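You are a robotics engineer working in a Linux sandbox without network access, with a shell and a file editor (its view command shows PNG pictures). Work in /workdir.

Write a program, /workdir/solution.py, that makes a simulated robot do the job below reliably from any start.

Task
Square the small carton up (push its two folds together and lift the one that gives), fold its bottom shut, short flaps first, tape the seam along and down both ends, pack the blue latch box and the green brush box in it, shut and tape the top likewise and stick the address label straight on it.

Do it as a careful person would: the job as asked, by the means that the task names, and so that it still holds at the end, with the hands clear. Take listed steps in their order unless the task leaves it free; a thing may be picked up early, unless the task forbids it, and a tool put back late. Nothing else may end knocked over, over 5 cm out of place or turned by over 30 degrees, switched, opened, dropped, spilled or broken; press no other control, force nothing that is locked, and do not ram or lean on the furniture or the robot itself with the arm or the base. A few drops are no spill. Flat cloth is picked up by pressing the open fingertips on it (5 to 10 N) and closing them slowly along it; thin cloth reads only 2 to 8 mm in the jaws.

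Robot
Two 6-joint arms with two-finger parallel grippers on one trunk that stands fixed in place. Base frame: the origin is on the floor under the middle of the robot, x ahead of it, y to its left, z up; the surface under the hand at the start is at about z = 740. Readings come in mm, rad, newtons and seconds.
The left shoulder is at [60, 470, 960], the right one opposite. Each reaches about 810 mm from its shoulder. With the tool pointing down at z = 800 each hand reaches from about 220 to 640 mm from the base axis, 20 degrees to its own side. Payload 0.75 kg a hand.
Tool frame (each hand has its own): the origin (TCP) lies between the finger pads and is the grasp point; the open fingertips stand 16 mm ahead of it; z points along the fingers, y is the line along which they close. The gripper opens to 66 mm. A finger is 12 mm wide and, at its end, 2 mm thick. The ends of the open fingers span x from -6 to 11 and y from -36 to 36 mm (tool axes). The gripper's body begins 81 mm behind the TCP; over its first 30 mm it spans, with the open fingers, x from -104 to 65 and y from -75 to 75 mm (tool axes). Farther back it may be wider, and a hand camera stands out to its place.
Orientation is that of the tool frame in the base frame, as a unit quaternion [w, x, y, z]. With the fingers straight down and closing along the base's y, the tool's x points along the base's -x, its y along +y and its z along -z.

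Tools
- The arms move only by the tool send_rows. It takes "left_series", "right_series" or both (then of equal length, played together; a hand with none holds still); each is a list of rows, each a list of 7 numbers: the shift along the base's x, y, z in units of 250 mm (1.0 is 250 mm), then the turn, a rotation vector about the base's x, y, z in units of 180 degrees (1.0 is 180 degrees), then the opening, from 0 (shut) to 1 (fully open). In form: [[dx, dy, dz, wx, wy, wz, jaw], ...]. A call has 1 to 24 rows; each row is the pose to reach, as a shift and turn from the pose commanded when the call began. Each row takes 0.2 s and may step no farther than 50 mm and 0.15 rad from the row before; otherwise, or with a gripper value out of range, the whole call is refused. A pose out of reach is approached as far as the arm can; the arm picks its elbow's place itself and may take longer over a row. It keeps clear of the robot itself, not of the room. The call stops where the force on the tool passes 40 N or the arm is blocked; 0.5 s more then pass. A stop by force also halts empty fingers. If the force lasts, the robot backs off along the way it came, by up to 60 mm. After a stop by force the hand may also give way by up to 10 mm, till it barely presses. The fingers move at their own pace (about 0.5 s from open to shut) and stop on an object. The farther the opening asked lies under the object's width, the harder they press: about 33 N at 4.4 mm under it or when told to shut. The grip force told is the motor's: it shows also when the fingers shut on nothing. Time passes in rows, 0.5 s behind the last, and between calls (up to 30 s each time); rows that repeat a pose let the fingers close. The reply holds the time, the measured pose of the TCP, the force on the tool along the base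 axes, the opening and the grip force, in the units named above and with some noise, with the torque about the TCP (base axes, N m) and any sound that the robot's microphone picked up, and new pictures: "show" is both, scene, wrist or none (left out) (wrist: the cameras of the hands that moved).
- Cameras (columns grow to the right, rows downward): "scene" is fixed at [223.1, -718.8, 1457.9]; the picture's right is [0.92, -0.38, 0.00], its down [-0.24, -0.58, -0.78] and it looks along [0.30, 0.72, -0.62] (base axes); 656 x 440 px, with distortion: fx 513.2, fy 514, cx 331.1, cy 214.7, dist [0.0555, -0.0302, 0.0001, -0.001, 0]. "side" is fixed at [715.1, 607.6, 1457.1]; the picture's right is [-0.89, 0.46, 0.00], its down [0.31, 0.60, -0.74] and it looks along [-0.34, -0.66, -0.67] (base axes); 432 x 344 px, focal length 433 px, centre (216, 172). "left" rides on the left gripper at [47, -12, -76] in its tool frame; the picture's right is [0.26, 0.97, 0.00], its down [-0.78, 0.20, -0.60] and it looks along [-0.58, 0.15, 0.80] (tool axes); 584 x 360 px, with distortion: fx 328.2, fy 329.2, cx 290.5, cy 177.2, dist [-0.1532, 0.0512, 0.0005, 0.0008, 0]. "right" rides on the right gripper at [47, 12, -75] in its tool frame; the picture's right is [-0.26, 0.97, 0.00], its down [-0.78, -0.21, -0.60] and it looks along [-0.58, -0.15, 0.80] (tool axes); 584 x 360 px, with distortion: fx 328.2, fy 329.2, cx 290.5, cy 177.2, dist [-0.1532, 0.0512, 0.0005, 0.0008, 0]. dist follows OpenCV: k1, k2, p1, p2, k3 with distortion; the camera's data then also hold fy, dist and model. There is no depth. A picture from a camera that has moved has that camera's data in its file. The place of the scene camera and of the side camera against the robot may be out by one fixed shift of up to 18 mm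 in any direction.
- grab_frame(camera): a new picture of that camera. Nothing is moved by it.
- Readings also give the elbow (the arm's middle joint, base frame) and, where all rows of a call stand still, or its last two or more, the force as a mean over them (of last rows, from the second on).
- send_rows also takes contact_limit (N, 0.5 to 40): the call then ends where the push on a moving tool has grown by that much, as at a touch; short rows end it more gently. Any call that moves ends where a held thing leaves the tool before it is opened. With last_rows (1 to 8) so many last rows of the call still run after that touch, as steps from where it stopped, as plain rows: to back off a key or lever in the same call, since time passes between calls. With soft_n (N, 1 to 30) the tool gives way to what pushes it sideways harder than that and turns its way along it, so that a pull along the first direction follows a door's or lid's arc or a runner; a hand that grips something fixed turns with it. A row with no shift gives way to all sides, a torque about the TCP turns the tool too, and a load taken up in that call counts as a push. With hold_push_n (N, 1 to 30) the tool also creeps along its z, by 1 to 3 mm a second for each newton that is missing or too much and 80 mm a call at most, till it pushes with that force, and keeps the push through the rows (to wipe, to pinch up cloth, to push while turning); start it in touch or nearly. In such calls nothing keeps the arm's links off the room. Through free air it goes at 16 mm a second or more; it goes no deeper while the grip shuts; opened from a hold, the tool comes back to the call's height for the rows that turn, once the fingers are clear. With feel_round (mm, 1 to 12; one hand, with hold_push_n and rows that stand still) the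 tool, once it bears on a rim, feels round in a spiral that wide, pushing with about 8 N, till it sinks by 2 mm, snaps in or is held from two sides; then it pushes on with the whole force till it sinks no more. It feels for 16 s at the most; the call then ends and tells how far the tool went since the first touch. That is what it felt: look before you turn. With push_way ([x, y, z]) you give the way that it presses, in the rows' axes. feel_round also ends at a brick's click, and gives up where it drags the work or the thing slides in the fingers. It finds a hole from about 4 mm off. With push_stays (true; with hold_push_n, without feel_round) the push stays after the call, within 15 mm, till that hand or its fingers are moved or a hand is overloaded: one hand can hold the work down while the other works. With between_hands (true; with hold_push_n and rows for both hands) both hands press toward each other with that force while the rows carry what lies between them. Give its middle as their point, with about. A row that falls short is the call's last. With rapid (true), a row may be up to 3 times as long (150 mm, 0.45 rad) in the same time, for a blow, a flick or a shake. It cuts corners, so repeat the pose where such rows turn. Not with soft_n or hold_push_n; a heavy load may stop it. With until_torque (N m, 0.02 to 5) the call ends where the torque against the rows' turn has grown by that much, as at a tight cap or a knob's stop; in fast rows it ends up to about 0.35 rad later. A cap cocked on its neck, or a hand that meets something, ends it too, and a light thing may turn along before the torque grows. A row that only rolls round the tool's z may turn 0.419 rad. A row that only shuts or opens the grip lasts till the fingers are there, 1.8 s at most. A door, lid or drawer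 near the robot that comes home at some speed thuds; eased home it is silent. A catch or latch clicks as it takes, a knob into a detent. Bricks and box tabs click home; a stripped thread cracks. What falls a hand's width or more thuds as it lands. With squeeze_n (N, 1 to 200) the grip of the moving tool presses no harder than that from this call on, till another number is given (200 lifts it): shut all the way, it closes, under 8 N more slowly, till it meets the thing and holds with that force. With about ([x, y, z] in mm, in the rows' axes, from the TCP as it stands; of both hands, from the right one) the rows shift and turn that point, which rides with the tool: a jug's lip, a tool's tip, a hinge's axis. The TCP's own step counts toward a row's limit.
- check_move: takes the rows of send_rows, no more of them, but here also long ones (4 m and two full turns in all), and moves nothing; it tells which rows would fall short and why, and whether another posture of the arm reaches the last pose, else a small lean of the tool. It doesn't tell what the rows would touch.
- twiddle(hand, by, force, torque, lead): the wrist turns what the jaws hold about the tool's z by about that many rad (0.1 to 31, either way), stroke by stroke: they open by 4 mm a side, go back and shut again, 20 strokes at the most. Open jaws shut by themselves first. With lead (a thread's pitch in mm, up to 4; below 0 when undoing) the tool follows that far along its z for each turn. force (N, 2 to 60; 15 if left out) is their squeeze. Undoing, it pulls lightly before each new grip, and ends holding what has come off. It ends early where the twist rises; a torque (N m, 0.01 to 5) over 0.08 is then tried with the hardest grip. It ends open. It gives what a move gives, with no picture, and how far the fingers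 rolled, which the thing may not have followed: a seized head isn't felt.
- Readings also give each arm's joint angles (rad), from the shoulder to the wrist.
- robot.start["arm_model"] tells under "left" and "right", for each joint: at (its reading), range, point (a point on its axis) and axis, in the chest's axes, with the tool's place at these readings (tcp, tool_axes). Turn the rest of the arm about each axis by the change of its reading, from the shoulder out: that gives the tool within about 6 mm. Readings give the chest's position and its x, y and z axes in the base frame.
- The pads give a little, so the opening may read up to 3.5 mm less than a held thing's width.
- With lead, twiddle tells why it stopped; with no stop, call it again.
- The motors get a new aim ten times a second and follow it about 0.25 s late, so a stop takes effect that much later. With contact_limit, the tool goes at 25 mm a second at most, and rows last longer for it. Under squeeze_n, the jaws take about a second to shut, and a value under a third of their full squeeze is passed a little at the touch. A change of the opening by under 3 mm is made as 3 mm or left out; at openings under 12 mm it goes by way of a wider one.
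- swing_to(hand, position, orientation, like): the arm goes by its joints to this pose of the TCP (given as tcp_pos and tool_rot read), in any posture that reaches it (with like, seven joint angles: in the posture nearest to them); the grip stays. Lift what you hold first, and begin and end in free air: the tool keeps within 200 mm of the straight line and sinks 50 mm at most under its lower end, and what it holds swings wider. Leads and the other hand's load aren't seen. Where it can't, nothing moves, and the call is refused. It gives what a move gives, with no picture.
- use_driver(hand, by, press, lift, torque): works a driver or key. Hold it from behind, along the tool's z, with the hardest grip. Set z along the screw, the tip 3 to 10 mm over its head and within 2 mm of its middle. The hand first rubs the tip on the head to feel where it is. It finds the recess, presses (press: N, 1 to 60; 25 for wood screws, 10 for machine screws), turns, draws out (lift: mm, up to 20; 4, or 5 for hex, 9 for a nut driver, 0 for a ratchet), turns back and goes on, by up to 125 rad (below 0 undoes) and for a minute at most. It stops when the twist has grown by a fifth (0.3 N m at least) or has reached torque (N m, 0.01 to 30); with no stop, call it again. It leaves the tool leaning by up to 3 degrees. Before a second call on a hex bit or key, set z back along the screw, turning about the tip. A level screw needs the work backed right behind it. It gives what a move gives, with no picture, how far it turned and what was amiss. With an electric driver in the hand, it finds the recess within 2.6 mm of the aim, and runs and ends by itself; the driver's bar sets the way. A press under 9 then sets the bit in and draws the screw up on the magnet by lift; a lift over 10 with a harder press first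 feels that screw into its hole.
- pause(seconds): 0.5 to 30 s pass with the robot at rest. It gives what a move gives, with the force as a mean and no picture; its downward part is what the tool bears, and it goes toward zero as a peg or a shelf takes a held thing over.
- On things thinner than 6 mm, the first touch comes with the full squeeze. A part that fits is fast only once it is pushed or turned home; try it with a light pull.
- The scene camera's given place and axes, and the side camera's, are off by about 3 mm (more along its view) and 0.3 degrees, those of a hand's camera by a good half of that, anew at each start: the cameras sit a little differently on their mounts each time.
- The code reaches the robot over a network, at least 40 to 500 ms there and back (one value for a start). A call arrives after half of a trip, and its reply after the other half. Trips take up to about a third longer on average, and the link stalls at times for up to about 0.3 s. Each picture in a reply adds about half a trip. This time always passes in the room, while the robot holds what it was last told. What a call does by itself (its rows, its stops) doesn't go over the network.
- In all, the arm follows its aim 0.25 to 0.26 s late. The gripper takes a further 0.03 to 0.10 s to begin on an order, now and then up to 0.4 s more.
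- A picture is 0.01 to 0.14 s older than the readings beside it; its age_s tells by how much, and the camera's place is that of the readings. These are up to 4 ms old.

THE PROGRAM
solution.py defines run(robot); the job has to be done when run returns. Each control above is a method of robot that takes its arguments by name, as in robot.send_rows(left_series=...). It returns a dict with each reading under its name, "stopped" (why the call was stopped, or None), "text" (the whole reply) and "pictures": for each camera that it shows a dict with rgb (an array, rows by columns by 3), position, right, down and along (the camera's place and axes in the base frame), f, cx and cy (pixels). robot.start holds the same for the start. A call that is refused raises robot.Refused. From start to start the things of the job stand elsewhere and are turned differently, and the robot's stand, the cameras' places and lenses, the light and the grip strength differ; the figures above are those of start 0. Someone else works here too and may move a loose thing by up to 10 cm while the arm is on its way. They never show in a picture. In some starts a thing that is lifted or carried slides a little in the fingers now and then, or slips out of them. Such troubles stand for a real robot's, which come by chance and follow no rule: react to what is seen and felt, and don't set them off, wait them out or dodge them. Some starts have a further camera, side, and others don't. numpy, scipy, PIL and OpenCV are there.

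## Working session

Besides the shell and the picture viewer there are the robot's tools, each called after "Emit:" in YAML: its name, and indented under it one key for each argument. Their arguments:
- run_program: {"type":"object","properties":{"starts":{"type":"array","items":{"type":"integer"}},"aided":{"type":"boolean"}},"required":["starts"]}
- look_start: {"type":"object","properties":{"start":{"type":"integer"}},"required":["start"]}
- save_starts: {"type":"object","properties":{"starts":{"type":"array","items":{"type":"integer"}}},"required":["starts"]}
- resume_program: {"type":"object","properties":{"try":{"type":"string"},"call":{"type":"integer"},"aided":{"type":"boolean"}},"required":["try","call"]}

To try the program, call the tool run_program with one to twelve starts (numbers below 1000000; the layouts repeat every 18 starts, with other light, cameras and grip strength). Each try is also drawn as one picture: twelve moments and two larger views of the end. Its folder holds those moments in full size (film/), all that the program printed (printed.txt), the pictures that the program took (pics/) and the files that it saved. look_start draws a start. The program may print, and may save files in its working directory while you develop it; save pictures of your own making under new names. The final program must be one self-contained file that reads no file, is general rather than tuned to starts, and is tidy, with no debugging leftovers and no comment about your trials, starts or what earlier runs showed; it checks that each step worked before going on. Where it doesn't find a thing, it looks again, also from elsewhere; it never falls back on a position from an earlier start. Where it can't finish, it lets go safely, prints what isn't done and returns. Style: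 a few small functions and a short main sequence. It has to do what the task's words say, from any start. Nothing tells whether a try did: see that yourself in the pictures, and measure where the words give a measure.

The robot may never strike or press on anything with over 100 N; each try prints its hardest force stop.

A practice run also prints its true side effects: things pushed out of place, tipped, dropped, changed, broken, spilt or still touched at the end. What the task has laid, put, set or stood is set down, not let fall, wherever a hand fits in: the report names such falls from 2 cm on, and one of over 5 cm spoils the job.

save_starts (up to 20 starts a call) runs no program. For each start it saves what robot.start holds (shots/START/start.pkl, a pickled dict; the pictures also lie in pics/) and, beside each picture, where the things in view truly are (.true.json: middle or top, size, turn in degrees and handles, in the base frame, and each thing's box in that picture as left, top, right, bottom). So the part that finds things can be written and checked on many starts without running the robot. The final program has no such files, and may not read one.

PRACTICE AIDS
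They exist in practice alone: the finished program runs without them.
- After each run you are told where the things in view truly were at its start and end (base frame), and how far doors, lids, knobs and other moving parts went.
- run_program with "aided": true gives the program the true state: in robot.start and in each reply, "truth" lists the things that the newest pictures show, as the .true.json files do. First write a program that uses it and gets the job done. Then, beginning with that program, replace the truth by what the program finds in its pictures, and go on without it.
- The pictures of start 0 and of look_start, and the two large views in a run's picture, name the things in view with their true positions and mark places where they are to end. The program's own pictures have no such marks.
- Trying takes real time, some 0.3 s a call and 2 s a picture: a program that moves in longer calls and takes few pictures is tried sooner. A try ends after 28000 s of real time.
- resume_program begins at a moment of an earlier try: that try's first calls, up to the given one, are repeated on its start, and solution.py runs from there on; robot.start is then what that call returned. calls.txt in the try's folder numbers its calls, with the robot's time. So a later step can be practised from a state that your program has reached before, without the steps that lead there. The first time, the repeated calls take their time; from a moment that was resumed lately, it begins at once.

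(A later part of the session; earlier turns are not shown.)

```bash
cd /workdir && cat src/a_motion.py
```

```text
"""Squares a flat carton up, shuts and tapes its bottom, packs it, shuts and tapes its top and labels it."""
import collections
import contextlib
import copy
import itertools
import math

import cv2
import numpy as np
from scipy.ndimage import map_coordinates
from scipy.optimize import least_squares
from scipy.spatial.transform import Rotation

# Lengths are in mm, forces in N; headings, leans and bends are in degrees, joint angles in rad.
X, Y, Z = np.eye(3)
TABLE = 740.
HANDS = ('left', 'right')
SIDE, OTHER = {'left': 1, 'right': -1}, {'left': 'right', 'right': 'left'}
SHOULDER = {'left': np.array([60., 470., 960.]), 'right': np.array([60., -470., 960.])}
UPPER, CRANK, FORE, HAND, TIP, SPAN = 300., 60., 300., 199.7, 16., 66.
REACH = 603.                             # any farther, and the elbow may snap through
LOW = np.array([-3.05, -1.81, 0.04, -3.05, -1.83, -3.05])
HIGH = np.array([3.05, 1.22, 3.10, 3.05, 2.19, 3.05])
LAG = np.radians([0.16, 0.47, 0.36, 0.13, 0.17, 0.2])         # friction: how far an unloaded joint trails its command
GIVE = np.radians([0.3, 0.26, 0.17, 0.7, 0.5, 3.3]) / 1000    # softness of the joints, per N mm


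class Failed(Exception):
    """A step did not work."""


class Lost(Failed):
    """A thing has slipped out of a hand."""


def check(holds, trouble):
    if not holds:
        raise Failed(trouble)


# ---------------------------------------------------------------- geometry

def vec(*v):
    return np.array(v, float)


def unit(v):
    return np.asarray(v, float) / np.linalg.norm(v)


def flat(heading):
    return vec(math.cos(math.radians(heading)), math.sin(math.radians(heading)), 0)


def bearing(v):
    return math.degrees(math.atan2(v[1], v[0]))


def nearest(heading, wanted, period=180):
    """The equivalent of a heading that lies nearest to the wanted one."""
    return (heading - wanted + period / 2) % period - period / 2 + wanted


def turn(w):
    return cv2.Rodrigues(np.asarray(w, float))[0]


def rot(axis, degrees):
    return turn(unit(axis) * math.radians(degrees))


def rotvec(R):
    return Rotation.from_matrix(R).as_rotvec()


def ry(a):
    return np.array([[math.cos(a), 0, math.sin(a)], [0, 1, 0], [-math.sin(a), 0, math.cos(a)]])


def rz(a):
    return np.array([[math.cos(a), -math.sin(a), 0], [math.sin(a), math.cos(a), 0], [0, 0, 1]])


def frame(z, y):
    """Axes with z along z and y as near to y as can be."""
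    z = unit(z)
    y = unit(y - z * np.dot(y, z))
    return np.column_stack([np.cross(y, z), y, z])


def tilt(heading, lean, roll=0):
    """The tool pointing down, its fingers leaned toward a heading, rolled about itself."""
    return rz(math.radians(heading)) @ ry(math.radians(180 - lean)) @ rz(math.radians(roll))


def tip(point, R, local=TIP * Z):
    """The tool pose that puts the fingertips, or another point of the tool, at a point."""
    return point - R @ local, R


def moved(pose, by):
    return pose[0] + by, pose[1]


def swung(pose, point, R):
    return point + R @ (pose[0] - point), R @ pose[1]


def leaning(toward, lean, y):
    """The tool pointing down with its body leaned toward a direction, closing along y."""
    c, s, _ = flat(lean)
    return frame(-c * Z - s * toward, y)


def blend(a, b, t):
    return a[0] + t * (b[0] - a[0]), turn(t * rotvec(b[1] @ a[1].T)) @ a[1]


def steps(a, b, mm, rad):
    longest = max(np.linalg.norm(b[0] - a[0]) / mm, np.linalg.norm(rotvec(b[1] @ a[1].T)) / rad)
    return max(1, math.ceil(longest - 1e-6))


def grid(*ranges):
    return np.array(list(itertools.product(*ranges)), float)


class Thing:
    """An upright block: its middle, the heading of its length, and half its length, width and height."""

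    def __init__(self, centre, heading, half=(0, 0, 0), kind=None, angles=()):
        self.centre, self.heading, self.half, self.kind, self.angles = vec(*centre), heading, vec(*half), kind, vec(*angles)
        self.along, self.across = flat(heading), flat(heading - 90)
        self.axes = np.array([self.along, self.across, Z])
        self.place = vec(*centre[:2], heading)

    def to(self, place):
        """The same thing at another x, y and heading."""
        return Thing((*place[:2], self.centre[2]), place[2], self.half, self.kind, self.angles)

    def at(self, along, across=0., up=0.):
        return self.centre + vec(along, across, up) @ self.axes

    def local(self, points):
        return (points - self.centre) @ self.axes.T

    def block(self, centre, half):
        return Thing(self.at(*centre), self.heading, half)

    def points(self, n=2):
        return self.centre + grid(*(np.linspace(-h, h, k) for h, k in zip(self.half, (n, n, 2)))) @ self.axes

    def distance(self, points):
        out = np.abs(self.local(points)) - self.half
        return (np.linalg.norm(np.maximum(out, 0), axis=-1) + np.minimum(out.max(axis=-1), 0)).min()


PLINTH = Thing((-130, 0, 730), 0, (300, 700, 100))
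BODY = np.vstack([grid((-25, 25), range(-75, 76, 25), (-81, -111)), grid((-104, -78, -52), (-25, 25), (-81, -125)),
                  grid((40, 65), (-32, 0, 32), (-66, -105)), grid((-32, 32), (-32, 32), (-150, -190, -230))])


def hull(pose, gap):
    """Points on the outside of a hand."""
    fingers = [(x, side * (gap / 2 + 2 + 26 * t), TIP - 97 * t)
               for t in (0, .2, .4, .7) for x in (-6 - 19 * t, 11 + 19 * t) for side in (1, -1)]
    return pose[0] + np.vstack([fingers, BODY]) @ pose[1].T


# ---------------------------------------------------------------- the arms

def forward(hand, q):
    s = -SIDE[hand]
    waist = rz(s * q[0])
    fore = waist @ ry(q[1] + q[2])
    R = fore @ rz(s * q[3]) @ ry(q[4]) @ rz(s * q[5])
    return SHOULDER[hand] + waist @ ry(q[1]) @ vec(CRANK, 0, UPPER) + FORE * fore[:, 2] + HAND * R[:, 2], R


def inverse(hand, pose, near=None, reach=REACH):
    """Joint angles for a pose, nearest to near or else in the usual posture; the wrist stays within a reach of the shoulder."""
    (p, R), s = pose, -SIDE[hand]
    w = p - HAND * R[:, 2] - SHOULDER[hand]
    upper, crank = math.hypot(UPPER, CRANK), math.atan2(CRANK, UPPER)
    d = np.clip(np.linalg.norm(w), 100, reach)
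    bend = math.acos((d * d - upper ** 2 - FORE ** 2) / (2 * upper * FORE))
    lift = math.atan2(math.hypot(w[0], w[1]), w[2]) - math.atan2(FORE * math.sin(bend), upper + FORE * math.cos(bend))
    q = [s * math.atan2(w[1], w[0]), lift - crank, bend + crank]
    M = (rz(s * q[0]) @ ry(q[1] + q[2])).T @ R
    options = [vec(*q, s * math.atan2(k * M[1, 2], k * M[0, 2]), k * math.acos(np.clip(M[2, 2], -1, 1)),
                   s * math.atan2(k * M[2, 1], -k * M[2, 0])) for k in (1, -1)]
    if near is None:
        return options[0]
    return min((o + 2 * math.pi * np.round((near - o) / (2 * math.pi)) for o in options), key=lambda o: np.abs(o - near).sum())


def ease(hand, pose):
    """How far, in about mm, a pose lies from the end of the arm's reach, its joints' limits and a straight wrist."""
    q = inverse(hand, pose)
    reach = np.linalg.norm(pose[0] - HAND * pose[1][:, 2] - SHOULDER[hand])
    return min(REACH - reach, reach - 185, 150 * (q - LOW).min(), 150 * (HIGH - q).min(), 150 * (q[4] - 0.25))


def droop(hand, q):
    """How far the arm's weight turns its joints from where they are told to be."""
    p, R = forward(hand, q)
    return np.radians([0, 0.0027 * math.hypot(*(p - 100 * R[:, 2] - SHOULDER[hand])[:2]), 0.22, 0, 0, 0])


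def give(hand, q, force, local):
    """How far the joints must be told past their angles for a point of the tool to exert a force."""
    if not force.any():
        return np.zeros(6)
    places = [p + R @ local for p, R in (forward(hand, q + d) for d in np.vstack([np.zeros(6), 1e-5 * np.eye(6)]))]
    return GIVE * ((np.array(places[1:]) - places[0]) @ force) / 1e-5


def paced(stops, pace):
    """Joint angles from the first stop through the others, in steps no longer than the pace."""
    return np.vstack([np.linspace(a, b, max(2, math.ceil(np.abs(b - a).max() / pace) + 1))[1:] for a, b in zip(stops, stops[1:])])


def axes_of(picture):
    return np.column_stack([picture[k] for k in ('right', 'down', 'along')])


class Arm:
    """One arm: what it reads (q), how far that is off (offset), where it is to be (aim) and what it was told."""

    def __init__(self, hand, start):
        self.hand, self.offset, self.jaw, self.casts = hand, np.zeros(6), 1., []
        self.drop()
        self.read(start)
        self.settle()
        (p, R), picture = self.reading, start['pictures'][hand]
        self.told = self.told[0], frame(-Z, R[:, 1])
        self.lens, self.askew = (R.T @ (picture['position'] - p), R.T @ axes_of(picture)), np.zeros(6)

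    def read(self, reply):
        w, x, y, z = reply[self.hand + '_tool_rot']
        self.reading = vec(*reply[self.hand + '_tcp_pos']), Rotation.from_quat([x, y, z, w]).as_matrix()
        self.q = inverse(self.hand, self.reading, np.delete(reply[self.hand + '_joint angles'], 2), REACH + 2)
        self.gap, self.squeeze = reply[self.hand + '_finger_gap'], reply[self.hand + '_gripper_force']
        self.torque = 1000 * vec(*reply[self.hand + '_wrist_torque'])

    def drop(self):
        """The hand is empty: it pushes with its fingertips and has no load to bear or to keep clear of things."""
        self.holds, self.origin, self.load = None, None, np.zeros((0, 3))
        self.point, self.weight, self.mass = TIP * Z, 0., np.zeros(3)

    def settle(self):
        """After a stop, the robot counts from where the arm is."""
        self.told = forward(self.hand, self.q - droop(self.hand, self.q))
        self.aim, self.sag, self.push = self.q + self.offset, np.zeros(6), np.zeros(3)

    @property
    def pose(self):
        return forward(self.hand, self.q + self.offset)

    @property
    def goal(self):
        return forward(self.hand, self.aim)

    @property
    def miss(self):
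        return self.pose[0] - self.goal[0]

    def where(self, local=TIP * Z):
        p, R = self.pose
        return p + R @ local

    def commands(self, joints, push):
        """Poses to command for a run of true joint angles, leading each joint by its friction and its load."""
        poses, play, last = [], np.zeros(6), self.aim
        for q, force in zip(joints, np.linspace(self.push, push, len(joints) + 1)[1:]):
            play, last = np.clip(play + (q - last) / math.radians(0.15), -1, 1), q
            rest = q - self.offset + self.sag - droop(self.hand, q)
            rest += give(self.hand, q, force, self.point) + give(self.hand, q, self.weight * Z, self.mass)
            poses.append(forward(self.hand, rest + (LAG + 0.55 * droop(self.hand, q)) * play))
        self.push = push
        return poses + 2 * poses[-1:] + [forward(self.hand, rest)]


class Body:
    """Both arms, moved by true poses among the things on the table."""

    def __init__(self, robot):
        self.robot, self.heard = robot, ''
        self.arm = {h: Arm(h, robot.start) for h in HANDS}
        self.left, self.right = self.arm['left'], self.arm['right']
        self.things, self.found, self.fallen = {'plinth': PLINTH}, {}, {}

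    def take(self, reply):
        self.heard += reply['text'].partition('heard')[2].partition('\n')[0]
        for arm in self.arm.values():
            arm.read(reply)
        return reply['stopped']

    def wait(self, seconds):
        self.take(self.robot.pause(seconds=seconds))

    def grip(self, hand, jaw, **squeeze):
        self.arm[hand].jaw = jaw
        if self.take(self.robot.send_rows(**{hand + '_series': [[0] * 6 + [jaw]] * 4}, **squeeze)):
            self.arm[hand].settle()
        return self.arm[hand].gap

    def take_up(self, hand, name):
        """A thing passes from among the obstacles into a hand."""
        arm = self.arm[hand]
        arm.holds, arm.origin = name, arm.goal
        arm.load = (self.things.pop(name).points(3) - arm.origin[0]) @ arm.origin[1]

    def lose(self, arm):
        """Notes where a thing that has slipped out belongs, and where to look for it."""
        name, thing = arm.holds, self.found[arm.holds]
        self.fallen.setdefault(name, thing)
        self.found[name] = thing.to((*arm.where(arm.point)[:2], thing.heading))
        arm.drop()
        raise Lost(f'the {name} has slipped out of the {arm.hand} hand')

    def release(self, hand, jaw):
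        self.arm[hand].drop()
        self.grip(hand, jaw)

    def send(self, joints, jaws, push):
        """Runs the arms through lists of joint angles, one a row. False if the robot stopped them."""
        arms = [self.arm[h] for h in joints]
        poses = {a: [a.told] + a.commands(joints[a.hand], push[a.hand]) for a in arms}
        rows = {a: [] for a in arms}
        for i in range(1, len(poses[arms[0]])):
            n = max(steps(p[i - 1], p[i], 48, 0.145) for p in poses.values())
            for a in arms:
                rows[a] += [blend(poses[a][i - 1], poses[a][i], k / n) for k in range(1, n + 1)]
        count = len(rows[arms[0]])
        opening = {a: np.interp(range(count), [-1, count - 4], [a.jaw, jaws[a.hand]]) for a in arms}
        for chunk in np.array_split(np.arange(count), math.ceil(count / 24)):
            series = {a.hand + '_series': [[*(rows[a][i][0] - a.told[0]) / 250, *rotvec(rows[a][i][1] @ a.told[1].T) / math.pi,
                                            opening[a][i]] for i in chunk] for a in arms}
            stopped = self.take(self.robot.send_rows(**{k: np.array(v).tolist() for k, v in series.items()}))
            for a in arms:
                a.told, a.jaw = rows[a][chunk[-1]], float(opening[a][chunk[-1]])
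                if stopped:
                    a.settle()
            for a in arms:
                if a.holds and f'({a.hand} hand): the held thing left' in (stopped or ''):
                    self.lose(a)
            if stopped:
                return False
        for a in arms:
            a.aim = joints[a.hand][-1]
        return True

    def play(self, joints, jaws=None, push=None):
        """As send, but no joint goes too fast, and after a stop the arms go on more slowly."""
        jaws = {h: self.arm[h].jaw for h in joints} | (jaws or {})
        push = {h: self.arm[h].push for h in joints} | (push or {})
        path = np.hstack([np.array(q) for q in joints.values()])
        for pace in (0.12, 0.04, 0.02):
            here = np.hstack([self.arm[h].aim for h in joints])
            path = paced([here, *path], pace)
            if self.send(dict(zip(joints, np.hsplit(path, len(joints)))), jaws, push):
                return
            here = np.hstack([self.arm[h].aim for h in joints])
            path = path[np.abs(path - here).sum(axis=1).argmin():]
        raise Failed('an arm is blocked')

    def move(self, ways, speed=30, jaws=None, push=None):
        """Takes each hand straight from pose to pose of its list, both in step; speed is in mm a row."""
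        ways = {h: [self.arm[h].goal] + (w if isinstance(w, list) else [w]) for h, w in ways.items()}
        joints = {h: [self.arm[h].aim] for h in ways}
        for i in range(1, min(map(len, ways.values()))):
            n = max(steps(w[i - 1], w[i], speed, min(0.12, speed / 120)) for w in ways.values())
            for h, w in ways.items():
                for k in range(1, n + 1):
                    joints[h].append(np.clip(inverse(h, blend(w[i - 1], w[i], k / n), joints[h][-1]), LOW, HIGH))
        self.play({h: q[1:] for h, q in joints.items()}, jaws, push)

    def shift(self, by, speed=20, jaws=None, push=None):
        self.move({h: moved(self.arm[h].goal, d) for h, d in by.items()}, speed, jaws, push)

    def clearance(self, points, ignore=()):
        return min(thing.distance(points) for name, thing in self.things.items() if name not in ignore)

    def room(self, hand, pose, gap=SPAN, ignore=()):
        """The least margin, in mm, of a hand at a pose: to its arm's limits, to the table and to the things."""
        points = hull(pose, gap)
        return min(ease(hand, pose), points[16:, 2].min() - TABLE + 10, self.clearance(points, ignore))

    def route(self, hand, pose):
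        """Joint angles from where the arm is to a pose, going over the things as low as is safe."""
        def points(q):
            p, R = forward(hand, q)
            return np.vstack([hull((p, R), SPAN), p + self.arm[hand].load @ R.T])

        def lifted(q, level):
            return inverse(hand, moved(forward(hand, q), max(0, level - points(q)[:, 2].min()) * Z), q, REACH - 15)

        def margin(path):
            return min(min(self.clearance(p), p[:, 2].min() - TABLE) for p in map(points, path))

        ends, paths = [self.arm[hand].aim, np.clip(inverse(hand, pose), LOW, HIGH)], []
        for level in (0, 850, 900, 950, 1000, 1040, 1080):
            stops = [ends[0], lifted(ends[0], level), lifted(ends[1], level), ends[1]]
            paths.append(paced(stops[:1] + stops, 0.06 if len(self.arm[hand].load) else 0.11))
            if margin(paths[-1]) > min(25, margin(ends) - 2):
                return paths[-1]
        return max(paths, key=margin)

    def travel(self, goals, jaws=None):
        """Takes hands through free air to poses, by their joints."""
        for hand in goals:
            self.arm[hand].sag *= 0.5
        for _ in range(3):
            paths = {h: self.route(h, pose) for h, pose in goals.items()}
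            times = np.linspace(0, 1, max(map(len, paths.values())))[1:]
            joints = {h: np.column_stack([np.interp(times, np.linspace(0, 1, len(p)), q) for q in p.T]) for h, p in paths.items()}
            self.play(joints, jaws, {h: np.zeros(3) for h in goals})
            astray = [self.arm[h] for h in goals if np.abs(self.arm[h].q + self.arm[h].offset - self.arm[h].aim).max() > 0.12]
            if not astray:
                return
            for arm in astray:
                arm.settle()
        raise Failed('an arm does not get where it is sent')

    def trim(self, *hands):
        """In free air: brings the hands onto their goals; what a second attempt leaves is learned as sag."""
        for gain in (0, 0.6, 0.6):
            off = [self.arm[h] for h in hands if np.linalg.norm(self.arm[h].miss) > 2]
            if not off:
                return
            aims = {arm.hand: arm.aim[None] for arm in off}
            for arm in off:
                arm.sag = np.clip(arm.sag + gain * (arm.aim - arm.q - arm.offset), -0.03, 0.03)
                arm.aim = arm.q + arm.offset
            self.play(aims)

    def home(self, *hands):
        self.travel({h: tip(vec(310, 370 * SIDE[h], 1000), tilt(-25 * SIDE[h], 10)) for h in hands}, {h: 1 for h in hands})
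```

```bash
cd /workdir && cat src/c_look.py; cat src/b_sight.py
```

```text
# ---------------------------------------------------------------- finding things

def look_poses(b, hand, target, distance, leans, sides):
    """Free poses from which a hand's camera has the target above and between the fingers."""
    lens, axes = b.arm[hand].lens
    sight = frame(axes @ vec(0, -0.15, 1), axes[:, 1])
    for lean, side, roll in grid(leans, sides, range(0, 360, 30)):
        ray = tilt(bearing(target - SHOULDER[hand]) + side, lean, roll)
        pose = tip(target - distance * ray[:, 2], ray @ sight.T, lens)
        if b.room(hand, pose) > 25 and inverse(hand, pose)[2] < 2.45:
            yield pose


def snap(b, hand):
    return View(b.arm[hand], b.robot.grab_frame(camera=hand)['pictures'][hand])


def side_toward(hand, target, way):
    """How far from the line from its shoulder a hand must look at a target to look along a way."""
    return nearest(bearing(way) - bearing(target - SHOULDER[hand]), 0, 360)


def look(b, hands, target, distance, lean=0, side=0, slack=30):
    """Pictures of a place; a hand that cannot look as steeply as asked looks more aslant."""
    goals = {}
    for hand, more in itertools.product(hands, (0, 15, 30, 45)):
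        if hand not in goals:
            poses = list(look_poses(b, hand, target, distance + more, [lean + more], [side, side - slack, side + slack]))
            if poses:
                goals[hand] = min(poses, key=lambda p: np.abs(inverse(hand, p) - b.arm[hand].aim) @ (3, 3, 3, 1, 1, 0.7))
    if goals:
        b.travel(goals, {h: 1 for h in goals})
    return [snap(b, h) for h in goals]


def note(b, thing):
    """Enters a thing as found, and among the obstacles."""
    b.found[thing.kind.name] = thing
    if thing.kind is LEAFLET:
        b.things.update({f'leaflet {i}': thing.block((0, -11 * i, 22 + 44 * i), (210, 97 - 11 * i, 22)) for i in range(6)})
    elif thing.kind is LABEL:
        b.things.update(label=bounds(thing), feeder=thing.block((26, 0, -38), (60, 61, 38)))
    else:
        b.things[thing.kind.name] = bounds(thing)
    return thing


def apart(b, views, kind):
    """The pictures without the known things whose colours are like those of a kind."""
    views = [copy.copy(view) for view in views]
    for view, name in itertools.product(views, kind.like):
        clear = cv2.dilate(view.draw(solids_of(b.found[name])), np.ones((15, 15))) == 0
        view.shows = {colour: mask & clear for colour, mask in view.shows.items()}
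    return views


def match(views, guess):
    """The thing as the pictures show it near a guess, and whether they bear it out."""
    kind, n = guess.kind, len(guess.angles)
    x = fit(views, kind.colours, lambda x: placed(kind.shape(*x[3:]), *x[:3]),
            np.r_[guess.place, guess.angles], vec(15, 15, 8, 8, 15, 15, 15, 15)[:3 + n])
    thing = made(kind, x[:3], x[3:])
    inside, outline = agreement(views, kind.colours, solids_of(thing))
    filled = inside > 0.85 if kind.name == CARTON else inside > 0.65 and spill(views, kind.colours, solids_of(thing)) < 0.25
    return thing, filled and outline > kind.outline


def clearest(views, finds):
    return max(finds, key=lambda find: (find[1], agreement(views, find[0].kind.colours, solids_of(find[0]))[1]))


def search(views, kind, xs, ys, headings):
    """As match, for a thing that may be anywhere within ranges of x, y and heading."""
    places = (hunt(views, kind.colours, kind.shape(), np.arange(*xs, 12), np.arange(*ys, 12), some)
              for some in np.array_split(np.arange(*headings, 9), 3))
    return clearest(views, [match(views, made(kind, place)) for place in places])


def recognise(views, guess):
    """As match, but a thing that is not as it was thought to be is sought round that place, in all its states."""
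    kind, (thing, seen) = guess.kind, match(views, guess)
    if seen:
        return thing, seen
    near, turns = np.arange(-150, 151, 10), np.arange(-1, 1, 1 / 12) * (45 if kind.name == CARTON else 180 if kind.name == GUN.name else 90)
    ranges = list(map(np.add, guess.place, (near, near, turns)))
    return clearest(views, [match(views, made(kind, hunt(views, kind.colours, kind.shape(*angles), *ranges), angles))
                            for angles in kind.states or [guess.angles]])


def locate(b, hands, guess):
    """Looks for a thing near a guess, from elsewhere too if need be."""
    target = vec(*bounds(note(b, guess)).centre[:2], guess.centre[2])
    for farther, lean, side in ((0, 0, 0), (80, 15, 40), (140, 15, -40)):
        views = look(b, hands, target, guess.kind.distance + farther, lean + 30 * (len(hands) - 1), side)
        thing, seen = recognise(apart(b, views, guess.kind), guess) if views else (guess, False)
        if seen:
            return note(b, thing)
    raise Failed(f'the {guess.kind.name} is not to be seen as it should be')


def approach(b, hand, thing, hover, jaw=1):
    """Brings a hand to its pose over a thing and makes sure that the thing still lies there; if not, it follows."""
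    for _ in range(4):
        b.travel({hand: hover(thing)}, {hand: jaw})
        b.trim(hand)
        views = apart(b, [snap(b, hand)], thing.kind)
        shown, seen = match(views, thing)
        if seen and np.abs(shown.place - thing.place).max() < 6:
            return note(b, shown)
        if not seen and agreement(views, thing.kind.colours, solids_of(thing))[0] > 0.9:
            return thing
        shown, seen = recognise(views, thing)
        b.shift({hand: 60 * Z})
        thing = locate(b, [hand], shown if seen else thing)
    raise Failed(f'the {thing.kind.name} does not stay where it is seen')


def find_gun(b):
    """Finds the fallen gun, however it lies, round where it was last."""
    middle, views = np.clip(b.found[GUN.name].centre, (430, -520, TABLE), (560, -50, TABLE)), []
    for spot in ((-80, -170, 0), (110, -120, 0), (-20, 130, 0)):
        views += look(b, ['right'], middle + spot, 470, 10 * b.tries)
    for reach in (360, 220):
        shown, (x, y, _) = apart(b, views, GUN), middle
        gun, _ = clearest(shown, [search(shown, kind, (x - reach, x + reach), (y - reach, y + reach), (-180, 180))
                                  for kind in (GUN, OVERTURNED, ON_ROLL, ON_ROLLER)])
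        middle = bounds(note(b, gun)).centre
        views += look(b, ['right'], middle, 330, 15, 90 - reach / 3)
    return locate(b, ['right'], gun)


def calibration_views(b, hand, carton):
    """Pictures of the flat carton from postures as unlike as can be."""
    spots = ((75, 0, 400), (75 - 150 * SIDE[hand], 90, 260), (75 - 150 * SIDE[hand], -90, 280))
    poses = [p for a, c, far in spots for p in look_poses(b, hand, carton.at(a, c), far, (0, 20, 35), (-60, 0, 60))]
    if len(poses) < 20:
        poses += look_poses(b, hand, carton.at(*spots[1][:2]), 420, (40, 50), (-60, 0, 60))
    check(poses, 'the carton lies too far off')
    joints = np.array([inverse(hand, p) for p in poses]) * (2, 2, 2, 1, 1.5, 0.7)
    picks, views = [np.linalg.norm(joints - joints.mean(axis=0), axis=1).argmin()], []
    while len(picks) < 7:
        picks.append(np.linalg.norm(joints[:, None] - joints[picks], axis=2).min(axis=1).argmax())
    while picks:
        picks.sort(key=lambda i: -np.abs(inverse(hand, poses[i]) - b.arm[hand].aim).max())
        b.travel({hand: poses[picks.pop()]})
        views.append(snap(b, hand))
    b.home(hand)
    return views


def calibrate(b, views, guess):
    """Finds the flat carton together with how far each joint's reading and each camera's mount are off."""
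    solids, arms = lying(2), list(b.arm.values())

    def shape(x):
        for arm, (offset, askew) in zip(arms, x[3:].reshape(2, 2, 6)):
            arm.aim, arm.offset, arm.askew = arm.aim + offset - arm.offset, offset, askew
        for view in views:
            view.aim()
        return placed(solids, *x[:3])

    errors = np.r_[np.radians([1, 0.6, 0.6, 2.5, 2.5, 2.5]), [1.2] * 3, np.radians([0.17] * 3)]
    x = fit(views, LYING.colours, shape, np.r_[guess, np.zeros(24)], np.r_[40, 40, 10, errors, errors], (50, 30, 15, 8, 5))
    shown = [agreement([view], LYING.colours, shape(x)) for view in views]
    good = [view.arm.hand for view, (inside, outline) in zip(views, shown) if inside > 0.95 and outline > 250]
    check(min(map(good.count, HANDS)) >= 5 and len(good) >= 0.85 * sum(outline > 250 for _, outline in shown),
          'the flat carton is not to be seen clearly')
    return made(LYING, x, [2])


def sweep(b):
    """Pictures of the whole table, each time from a little elsewhere."""
    views, lean = [], 10 * (b.tries % 3)
    for hand, spots in (('right', ((480, -560), (420, -220))), ('left', ((450, 200), (300, 230), (380, -20)))):
        for spot in spots:
            views += look(b, [hand], vec(*spot, TABLE), 450, lean)
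        b.home(hand)
    return views


def survey(b):
    """Calibrates the arms on the flat carton and finds everything on the table."""
    b.things.update(near=Thing((450, 0, 778), 0, (250, 900, 38)), far=Thing((900, 0, 870), 0, (270, 900, 140)))
    b.home(*HANDS)
    views = sweep(b)
    place = hunt(views, LYING.colours, lying(2), np.arange(220, 640, 15), np.arange(-380, 130, 15), np.arange(-139, -40, 7))
    for hand in HANDS:
        views += calibration_views(b, hand, made(LYING, place, [2]))
    note(b, calibrate(b, views, place))
    b.front, b.edge = table_edges(views)
    note(b, search(views, LEAFLET, (640, 960), (-520, 100), (-114, -65))[0])
    for kind, *ranges in ((LABEL, (350, 740), (-180, 400), (-60, 61)), (GUN, (420, 880), (-880, -340), (-40, 61)),
                          (BLUE, (200, 720), (-250, 480), (0, 180)), (GREEN, (200, 720), (-250, 480), (0, 180))):
        thing, seen = search(apart(b, views, kind), kind, *ranges)
        note(b, thing if seen else locate(b, ['right' if kind is GUN else 'left'], thing))
    del b.things['near'], b.things['far']
# ---------------------------------------------------------------- the things' shapes

LONG, WIDE, FLAP, BOARD = 220., 150., 76., 3.5
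HINGE = (50.7, 46.7)                     # of the long and of the short flaps, from the carton's middle
ON_FLAPS, ON_BOTTOM = TABLE + 126.3, TABLE + 52.3    # height of the middle of a standing carton
CUBE = grid((0, 1), (0, 1), (0, 1))
EDGES = np.array([(a, a | bit) for a in range(8) for bit in (1, 2, 4) if not a & bit])


def slab(corner, *sides):
    return corner + CUBE @ np.array(sides)


def cuboid(x, y, z):
    return slab(vec(x[0], y[0], z[0]), (x[1] - x[0]) * X, (y[1] - y[0]) * Y, (z[1] - z[0]) * Z)


def panels(corner_angle, bends, under):
    """Walls and flaps round the carton's middle, long and short in turn; the upper flaps have bends of their own."""
    side = WIDE * flat(corner_angle)
    corners = [-LONG / 2 * X - side / 2, LONG / 2 * X - side / 2, LONG / 2 * X + side / 2, -LONG / 2 * X + side / 2]
    for i, (a, b) in enumerate(zip(corners, corners[1:] + corners[:1])):
        along, half = unit(b - a), HINGE[i % 2]
        out = np.cross(along, Z)
        yield slab(a - half * Z, b - a, 2 * half * Z, BOARD * out)
        for up, bend in ((Z, bends[i]), (-Z, under)):
            c, s, _ = flat(bend)
            yield slab(a + 3 * along + half * up, b - a - 6 * along, FLAP * (c * up - s * out), BOARD * (c * out + s * up))


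def lying(corner_angle):
    """The carton on its front wall, round the middle of that wall; its length points to the fold that rises."""
    solids = np.array(list(panels(corner_angle, (0, 0, 0, 0), 0))) + WIDE / 2 * flat(corner_angle)
    return solids[..., [0, 2, 1]] + (TABLE + BOARD) * Z


def standing(level):
    def shape(corner_angle=90, *bends):
        return np.array(list(panels(corner_angle, bends or (0, 0, 0, 0), 0 if level == ON_FLAPS else 90))) + level * Z
    return shape


def plain(length, width, low, high):
    return lambda: cuboid((-length / 2, length / 2), (-width / 2, width / 2), (low, high))[None]


def tape_gun():
    """Handle and roll, round the roller; the length points from the handle to the roller."""
    roll = [cuboid((-53, 53), (-10.5, 10.5), (745, 793)) @ rot(Z, a) + vec(-104, 59, 0) for a in np.arange(8) * 22.5]
    return np.array(roll + [cuboid((-295, -172), (23, 43), (754, 784))])


def held_gun():
    """The same round the middle of the roller, with the tape that runs from the roll round the roller."""
    roller = [cuboid((-12, 12), (-5, 5), (-24, 24)) @ rot(Z, a) for a in np.arange(4) * 45]
    return np.vstack([tape_gun() - 769 * Z, roller, [slab(vec(-113, 6, -24), vec(111, -18, 0), Y, 48 * Z)]])


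def toppled(roll, rise):
    """The gun rolled about its length, with its roller's end raised."""
    solids = (tape_gun() - 769 * Z) @ (rot(Y, -rise) @ rot(X, roll)).T
    return solids + (TABLE - solids[..., 2].min()) * Z


def leaflet():
    return slab(vec(-210, -96, TABLE), 420 * X, vec(0, 135, 265), Y)[None]


def placed(solids, x, y, heading):
    return solids @ rz(math.radians(heading)).T + vec(x, y, 0)


def made(kind, place, angles=()):
    """A thing of a kind at an x, y and heading; the angles are the further numbers of its shape."""
    return Thing((*place[:2], kind.level), place[2], np.ptp(kind.shape(*angles), axis=(0, 1)) / 2, kind, angles)


def solids_of(thing):
    return placed(thing.kind.shape(*thing.angles), *thing.place)


def bounds(thing):
    solids = thing.kind.shape(*thing.angles)
    return Thing(placed(solids.min(axis=(0, 1)) + thing.half, *thing.place), thing.heading, thing.half)


CARTON = 'carton'
FLAP_STATES = [(90, long, right, long, left) for long, right, left in
               ((0, 0, 0), (-40, 0, 0), (-40, 92, 0), (-40, 0, 92), (-40, 92, 92), (52, 92, 92), (90, 90, 90))]
Kind = collections.namedtuple('Kind', 'name colours shape level distance states outline like', defaults=[(), 130, ()])
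BLUE = Kind('blue box', 'blue/table tan', plain(95, 50, TABLE, TABLE + 40), TABLE + 20, 240)
GREEN = Kind('green box', 'green/table tan', plain(85, 45, TABLE, TABLE + 32), TABLE + 16, 240)
LABEL = Kind('label', 'white/table grey tan', plain(114, 76, 814.6, 815), 815, 240, like=['leaflet'])
STUCK = Kind('stuck label', 'white/tan orange', plain(114, 76, ON_BOTTOM + 52.4, ON_BOTTOM + 52.8), ON_BOTTOM + 52.6, 300)
GUN = Kind('tape gun', 'yellow orange tan/table', tape_gun, TABLE + 29, 340, outline=280, like=['leaflet', CARTON])
OVERTURNED = GUN._replace(shape=lambda: toppled(180, -3))
ON_ROLL, ON_ROLLER = GUN._replace(shape=lambda: toppled(-90, 21)), GUN._replace(shape=lambda: toppled(90, 0))
HELD_GUN = 'yellow orange tan/table grey white'
LEAFLET = Kind('leaflet', 'white/table grey', leaflet, TABLE, 450)
LYING = Kind(CARTON, 'tan/table', lying, TABLE + BOARD, 430, [(2,), (30,), (60,), (90,), (120,)], 500)
INVERTED = Kind(CARTON, 'tan orange/table grey', standing(ON_FLAPS), ON_FLAPS, 400, FLAP_STATES, 500)
UPRIGHT = Kind(CARTON, 'tan orange/table grey', standing(ON_BOTTOM), ON_BOTTOM, 400, FLAP_STATES, 500)


# ---------------------------------------------------------------- pictures

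COLOURS = {'table': (-0.27, 0.13), 'grey': (-0.08, -0.03), 'tan': (0.11, -0.25), 'blue': (-0.62, 0.48),
           'green': (-0.65, -0.33), 'yellow': (0.16, -0.95), 'orange': (0.33, -0.7)}    # log(R/G), log(B/G)
SIZE, FOCAL = (680, 420), 328.
FINGER = np.vstack([grid((-6, 11), (0, 2), [TIP]), grid((-36, 30), (0, 30), [-72])])


class View:
    """A picture of a hand's camera, undistorted and sorted by colour."""

    def __init__(self, arm, picture):
        R = axes_of(picture) @ arm.lens[1].T
        self.arm, self.askew = arm, np.zeros(6)
        self.q = inverse(arm.hand, (picture['position'] - R @ arm.lens[0], R), arm.q, REACH + 2)
        self.aim()
        own = np.array([[picture['f'], 0, picture['cx']], [0, picture['fy'], picture['cy']], [0, 0, 1]])
        new = np.array([[FOCAL, 0, SIZE[0] / 2], [0, FOCAL, SIZE[1] / 2], [0, 0, 1]])
        maps = cv2.initUndistortRectifyMap(own, vec(*picture['dist']), None, new, SIZE, cv2.CV_32FC1)
        smooth = cv2.GaussianBlur(np.float32(picture['rgb']) + 8, (0, 0), 0.8)
        rgb = cv2.remap(smooth, *maps, cv2.INTER_LINEAR, borderValue=(np.nan,) * 3)
        p, R = forward(arm.hand, self.q + arm.offset)
        fingers = self.draw([p + (FINGER + arm.gap / 2 * Y) * (1, side, 1) @ R.T for side in (1, -1)])
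        self.free = np.isfinite(rgb[..., 0]) & (cv2.dilate(fingers, np.ones((11, 11))) == 0)
        self.rgb = np.nan_to_num(rgb, nan=8)
        tint = np.log(self.rgb[..., ::2] / self.rgb[..., 1:2])
        table = self.free & (np.linalg.norm(tint - COLOURS['table'], axis=2) < 0.13) & (self.rgb[..., 1] > 55)
        if table.sum() > 5000:
            arm.casts.append([*np.median(tint[table], axis=0) - COLOURS['table'], np.percentile(self.rgb[table][:, 1], 70)])
        *cast, level = np.median(arm.casts or [(0, 0, 130)], axis=0)
        tint, self.bright = tint - cast, self.rgb[..., 1] / level
        kind = np.argmin([np.linalg.norm(tint - c, axis=2) for c in COLOURS.values()], axis=0)
        kind[(self.bright > 0.7) & (tint[..., 1] > 0.29)] = list(COLOURS).index('blue')    # a sheen makes it paler
        self.shows = {name: self.free & (kind == i) for i, name in enumerate(COLOURS)}
        self.shows['white'] = self.shows['grey'] & (self.bright > 0.85)
        self.shows['grey'] &= ~self.shows['white'] & (self.rgb[..., 1] > 24)
        for name in ('blue', 'green'):
            self.fill(name)

    def fill(self, colour):
        """Gives the stickers and print on a box the colour of the box."""
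        mask = np.zeros(SIZE[::-1], np.uint8)
        for contour in cv2.findContours(np.uint8(self.shows[colour]), cv2.RETR_EXTERNAL, cv2.CHAIN_APPROX_SIMPLE)[0]:
            if cv2.contourArea(contour) > 100:
                cv2.fillConvexPoly(mask, cv2.convexHull(contour), 1)
        for name in ('table', 'grey', 'white', 'tan'):
            self.shows[name] &= mask == 0
        self.shows[colour] |= self.free & (mask > 0)

    def aim(self):
        """Works out where the camera truly was."""
        p, R = forward(self.arm.hand, self.q + self.arm.offset)
        askew = self.arm.askew + self.askew
        self.place, self.axes = p + R @ (self.arm.lens[0] + askew[:3]), R @ self.arm.lens[1] @ turn(askew[3:])

    def project(self, points):
        local = (points - self.place) @ self.axes
        return FOCAL * local[..., :2] / np.maximum(local[..., 2:], 10) + np.divide(SIZE, 2)

    def draw(self, solids):
        mask = np.zeros(SIZE[::-1], np.uint8)
        for corners in self.project(np.array(solids)):
            cv2.fillConvexPoly(mask, cv2.convexHull(np.int32(np.round(corners * 8))), 1, shift=3)
        return mask

    def evidence(self, colours):
        """For colours given as 'own/background': 1 where the picture shows the former, -1 for the latter, else 0."""
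        own, background = (sum(self.shows[c] for c in part.split()) for part in colours.split('/'))
        return np.float32(own - background)

    def edges(self, solids, evidence, reach):
        """Points of the solids' outline (as corners and weights), its normals and where the picture shows it."""
        corners = solids.reshape(-1, 3)
        ends = (8 * np.arange(len(solids))[:, None, None] + EDGES).reshape(-1, 2)
        counts = (np.linalg.norm(corners[ends[:, 0]] - corners[ends[:, 1]], axis=1) / 7).astype(int)
        share = np.concatenate([(np.arange(n) + 0.5) / n for n in counts if n])[:, None]
        ends = np.repeat(ends, counts, axis=0)
        a, b = corners[ends[:, 0]], corners[ends[:, 1]]
        pixels = self.project(a + share * (b - a))
        normals = (self.project(a + (share + 0.01) * (b - a)) - pixels)[:, ::-1] * (1, -1)
        normals /= np.linalg.norm(normals, axis=1, keepdims=True) + 1e-9
        mask = self.draw(solids)
        normals *= (sample(mask, pixels - 1.8 * normals) - sample(mask, pixels + 1.8 * normals))[:, None]
        on = np.flatnonzero(normals.any(axis=1))
        run = np.arange(-reach - 5, reach + 5.1, 0.5)
        total = np.cumsum(sample(evidence, pixels[on, None] + run[:, None] * normals[on, None], 1), axis=1)
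        step = (2 * total[:, 10:-10] - total[:, :-20] - total[:, 20:]) / 10
        best = (step - 0.2 * np.abs(run[10:-10]) / reach).argmax(axis=1) if len(on) else on
        found = step[np.arange(len(on)), best] > 1.4
        on, out = on[found], run[10 + best[found], None] + 0.25
        return ends[on], share[on], normals[on], pixels[on] + out * normals[on]

    def misfit(self, solids, edges):
        ends, share, normals, seen = edges
        a, b = solids.reshape(-1, 3)[ends.T]
        return ((self.project(a + share * (b - a)) - seen) * normals).sum(axis=1)


def sample(image, pixels, order=0):
    return map_coordinates(image, [pixels[..., 1], pixels[..., 0]], order=order, output=np.float32)


def fit(views, colours, shape, guess, spread, reaches=(25, 12, 6)):
    """The numbers, near the guess, with which shape lies on the edges in the pictures."""
    evidence, x = [view.evidence(colours) for view in views], np.zeros(len(guess))
    for reach in reaches:
        solids = shape(guess + x * spread)
        edges = [view.edges(solids, e, reach) for view, e in zip(views, evidence)]

        def residuals(x):
            solids = shape(guess + x * spread)
            r = np.concatenate([view.misfit(solids, e) for view, e in zip(views, edges)]) / (reach / 4)
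            return np.r_[np.sign(r) * np.sqrt(np.log1p(r * r)) * 0.7, x]

        x = least_squares(residuals, x, max_nfev=8).x
    shape(guess + x * spread)
    return guess + x * spread


def hunt(views, colours, solids, xs, ys, headings):
    """The place on a grid at which the solids' points fall on their colours and those round them do not."""
    middles = solids.mean(axis=1, keepdims=True)
    inner = (0.55 * solids[:, None] + 0.35 * solids[:, :, None] + 0.1 * middles[:, None]).reshape(-1, 3)
    inner = inner[np.random.default_rng(0).permutation(len(inner))[:120]]
    low, high = solids.min(axis=(0, 1)), solids.max(axis=(0, 1))
    rim = np.array([low + (high - low) * (a, b, 1) + (2 * a - 1, 2 * b - 1, 0) * vec(20, 20, 0)
                    for a, b in grid(*[np.linspace(0, 1, 5)] * 2) if a in (0, 1) or b in (0, 1)])
    places, scores = grid(xs, ys, [0])[:, None], np.zeros((len(headings), len(xs) * len(ys)))
    for view in views:
        evidence = view.evidence(colours)
        for score, heading in zip(scores, headings):
            inside, outside = (sample(evidence, view.project(places + placed(p, 0, 0, heading))) for p in (inner, rim))
            score += inside.mean(axis=1) - np.maximum(outside, 0).mean(axis=1)
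    h, i = np.unravel_index(scores.argmax(), scores.shape)
    return vec(*places[i, 0, :2], headings[h])


def agreement(views, colours, solids):
    """How well the pictures show the solids (1 at best), and how many mm of their outline they confirm."""
    inside, confirmed = [], 0
    for view in views:
        evidence = view.evidence(colours)
        inside.append(evidence[view.draw(solids) > 0])
        confirmed += 7 * (np.abs(view.misfit(solids, view.edges(solids, evidence, 4))) < 2.5).sum()
    inside = np.concatenate(inside)
    return inside.sum() / (np.abs(inside).sum() + 200), confirmed


def spill(views, colours, solids):
    """The share of a band round the solids that has their own colour."""
    band = []
    for view in views:
        near, far = (cv2.dilate(view.draw(solids), np.ones((n, n))) for n in (7, 23))
        band.append(view.evidence(colours)[(far > near) & view.free])
    return np.mean(np.concatenate([*band, [0]]) > 0)


def table_edges(views):
    """Where the table begins in front of the robot, and where it ends on the left: a sharp step with no table beyond."""
    def edge(run, points):
        votes, voters = 0, 20
        for view in views:
            images = np.log(view.rgb[..., 1]), 1. * view.free, 1. * (view.shows['table'] & (view.bright > 0.5))
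            shade, free, table = (sample(image, view.project(points)).reshape(len(run), -1) for image in images)
            step = np.abs(shade[:-4] - shade[2:-2]) > 0.15
            votes = votes + (step * table[:-4] * free[2:-2] - 0.25 * table[4:]).sum(axis=1)
            voters = voters + free[2:-2].sum(axis=1)
        return run[1 + (votes / voters).argmax()]

    xs, ys = np.arange(400, 150, -4), np.arange(100, 600, 4)
    front = edge(xs, grid(xs, range(-300, 200, 10), [TABLE]))
    return front, edge(ys, grid(ys, range(front + 20, 640, 10), [TABLE])[:, [1, 0, 2]])
```

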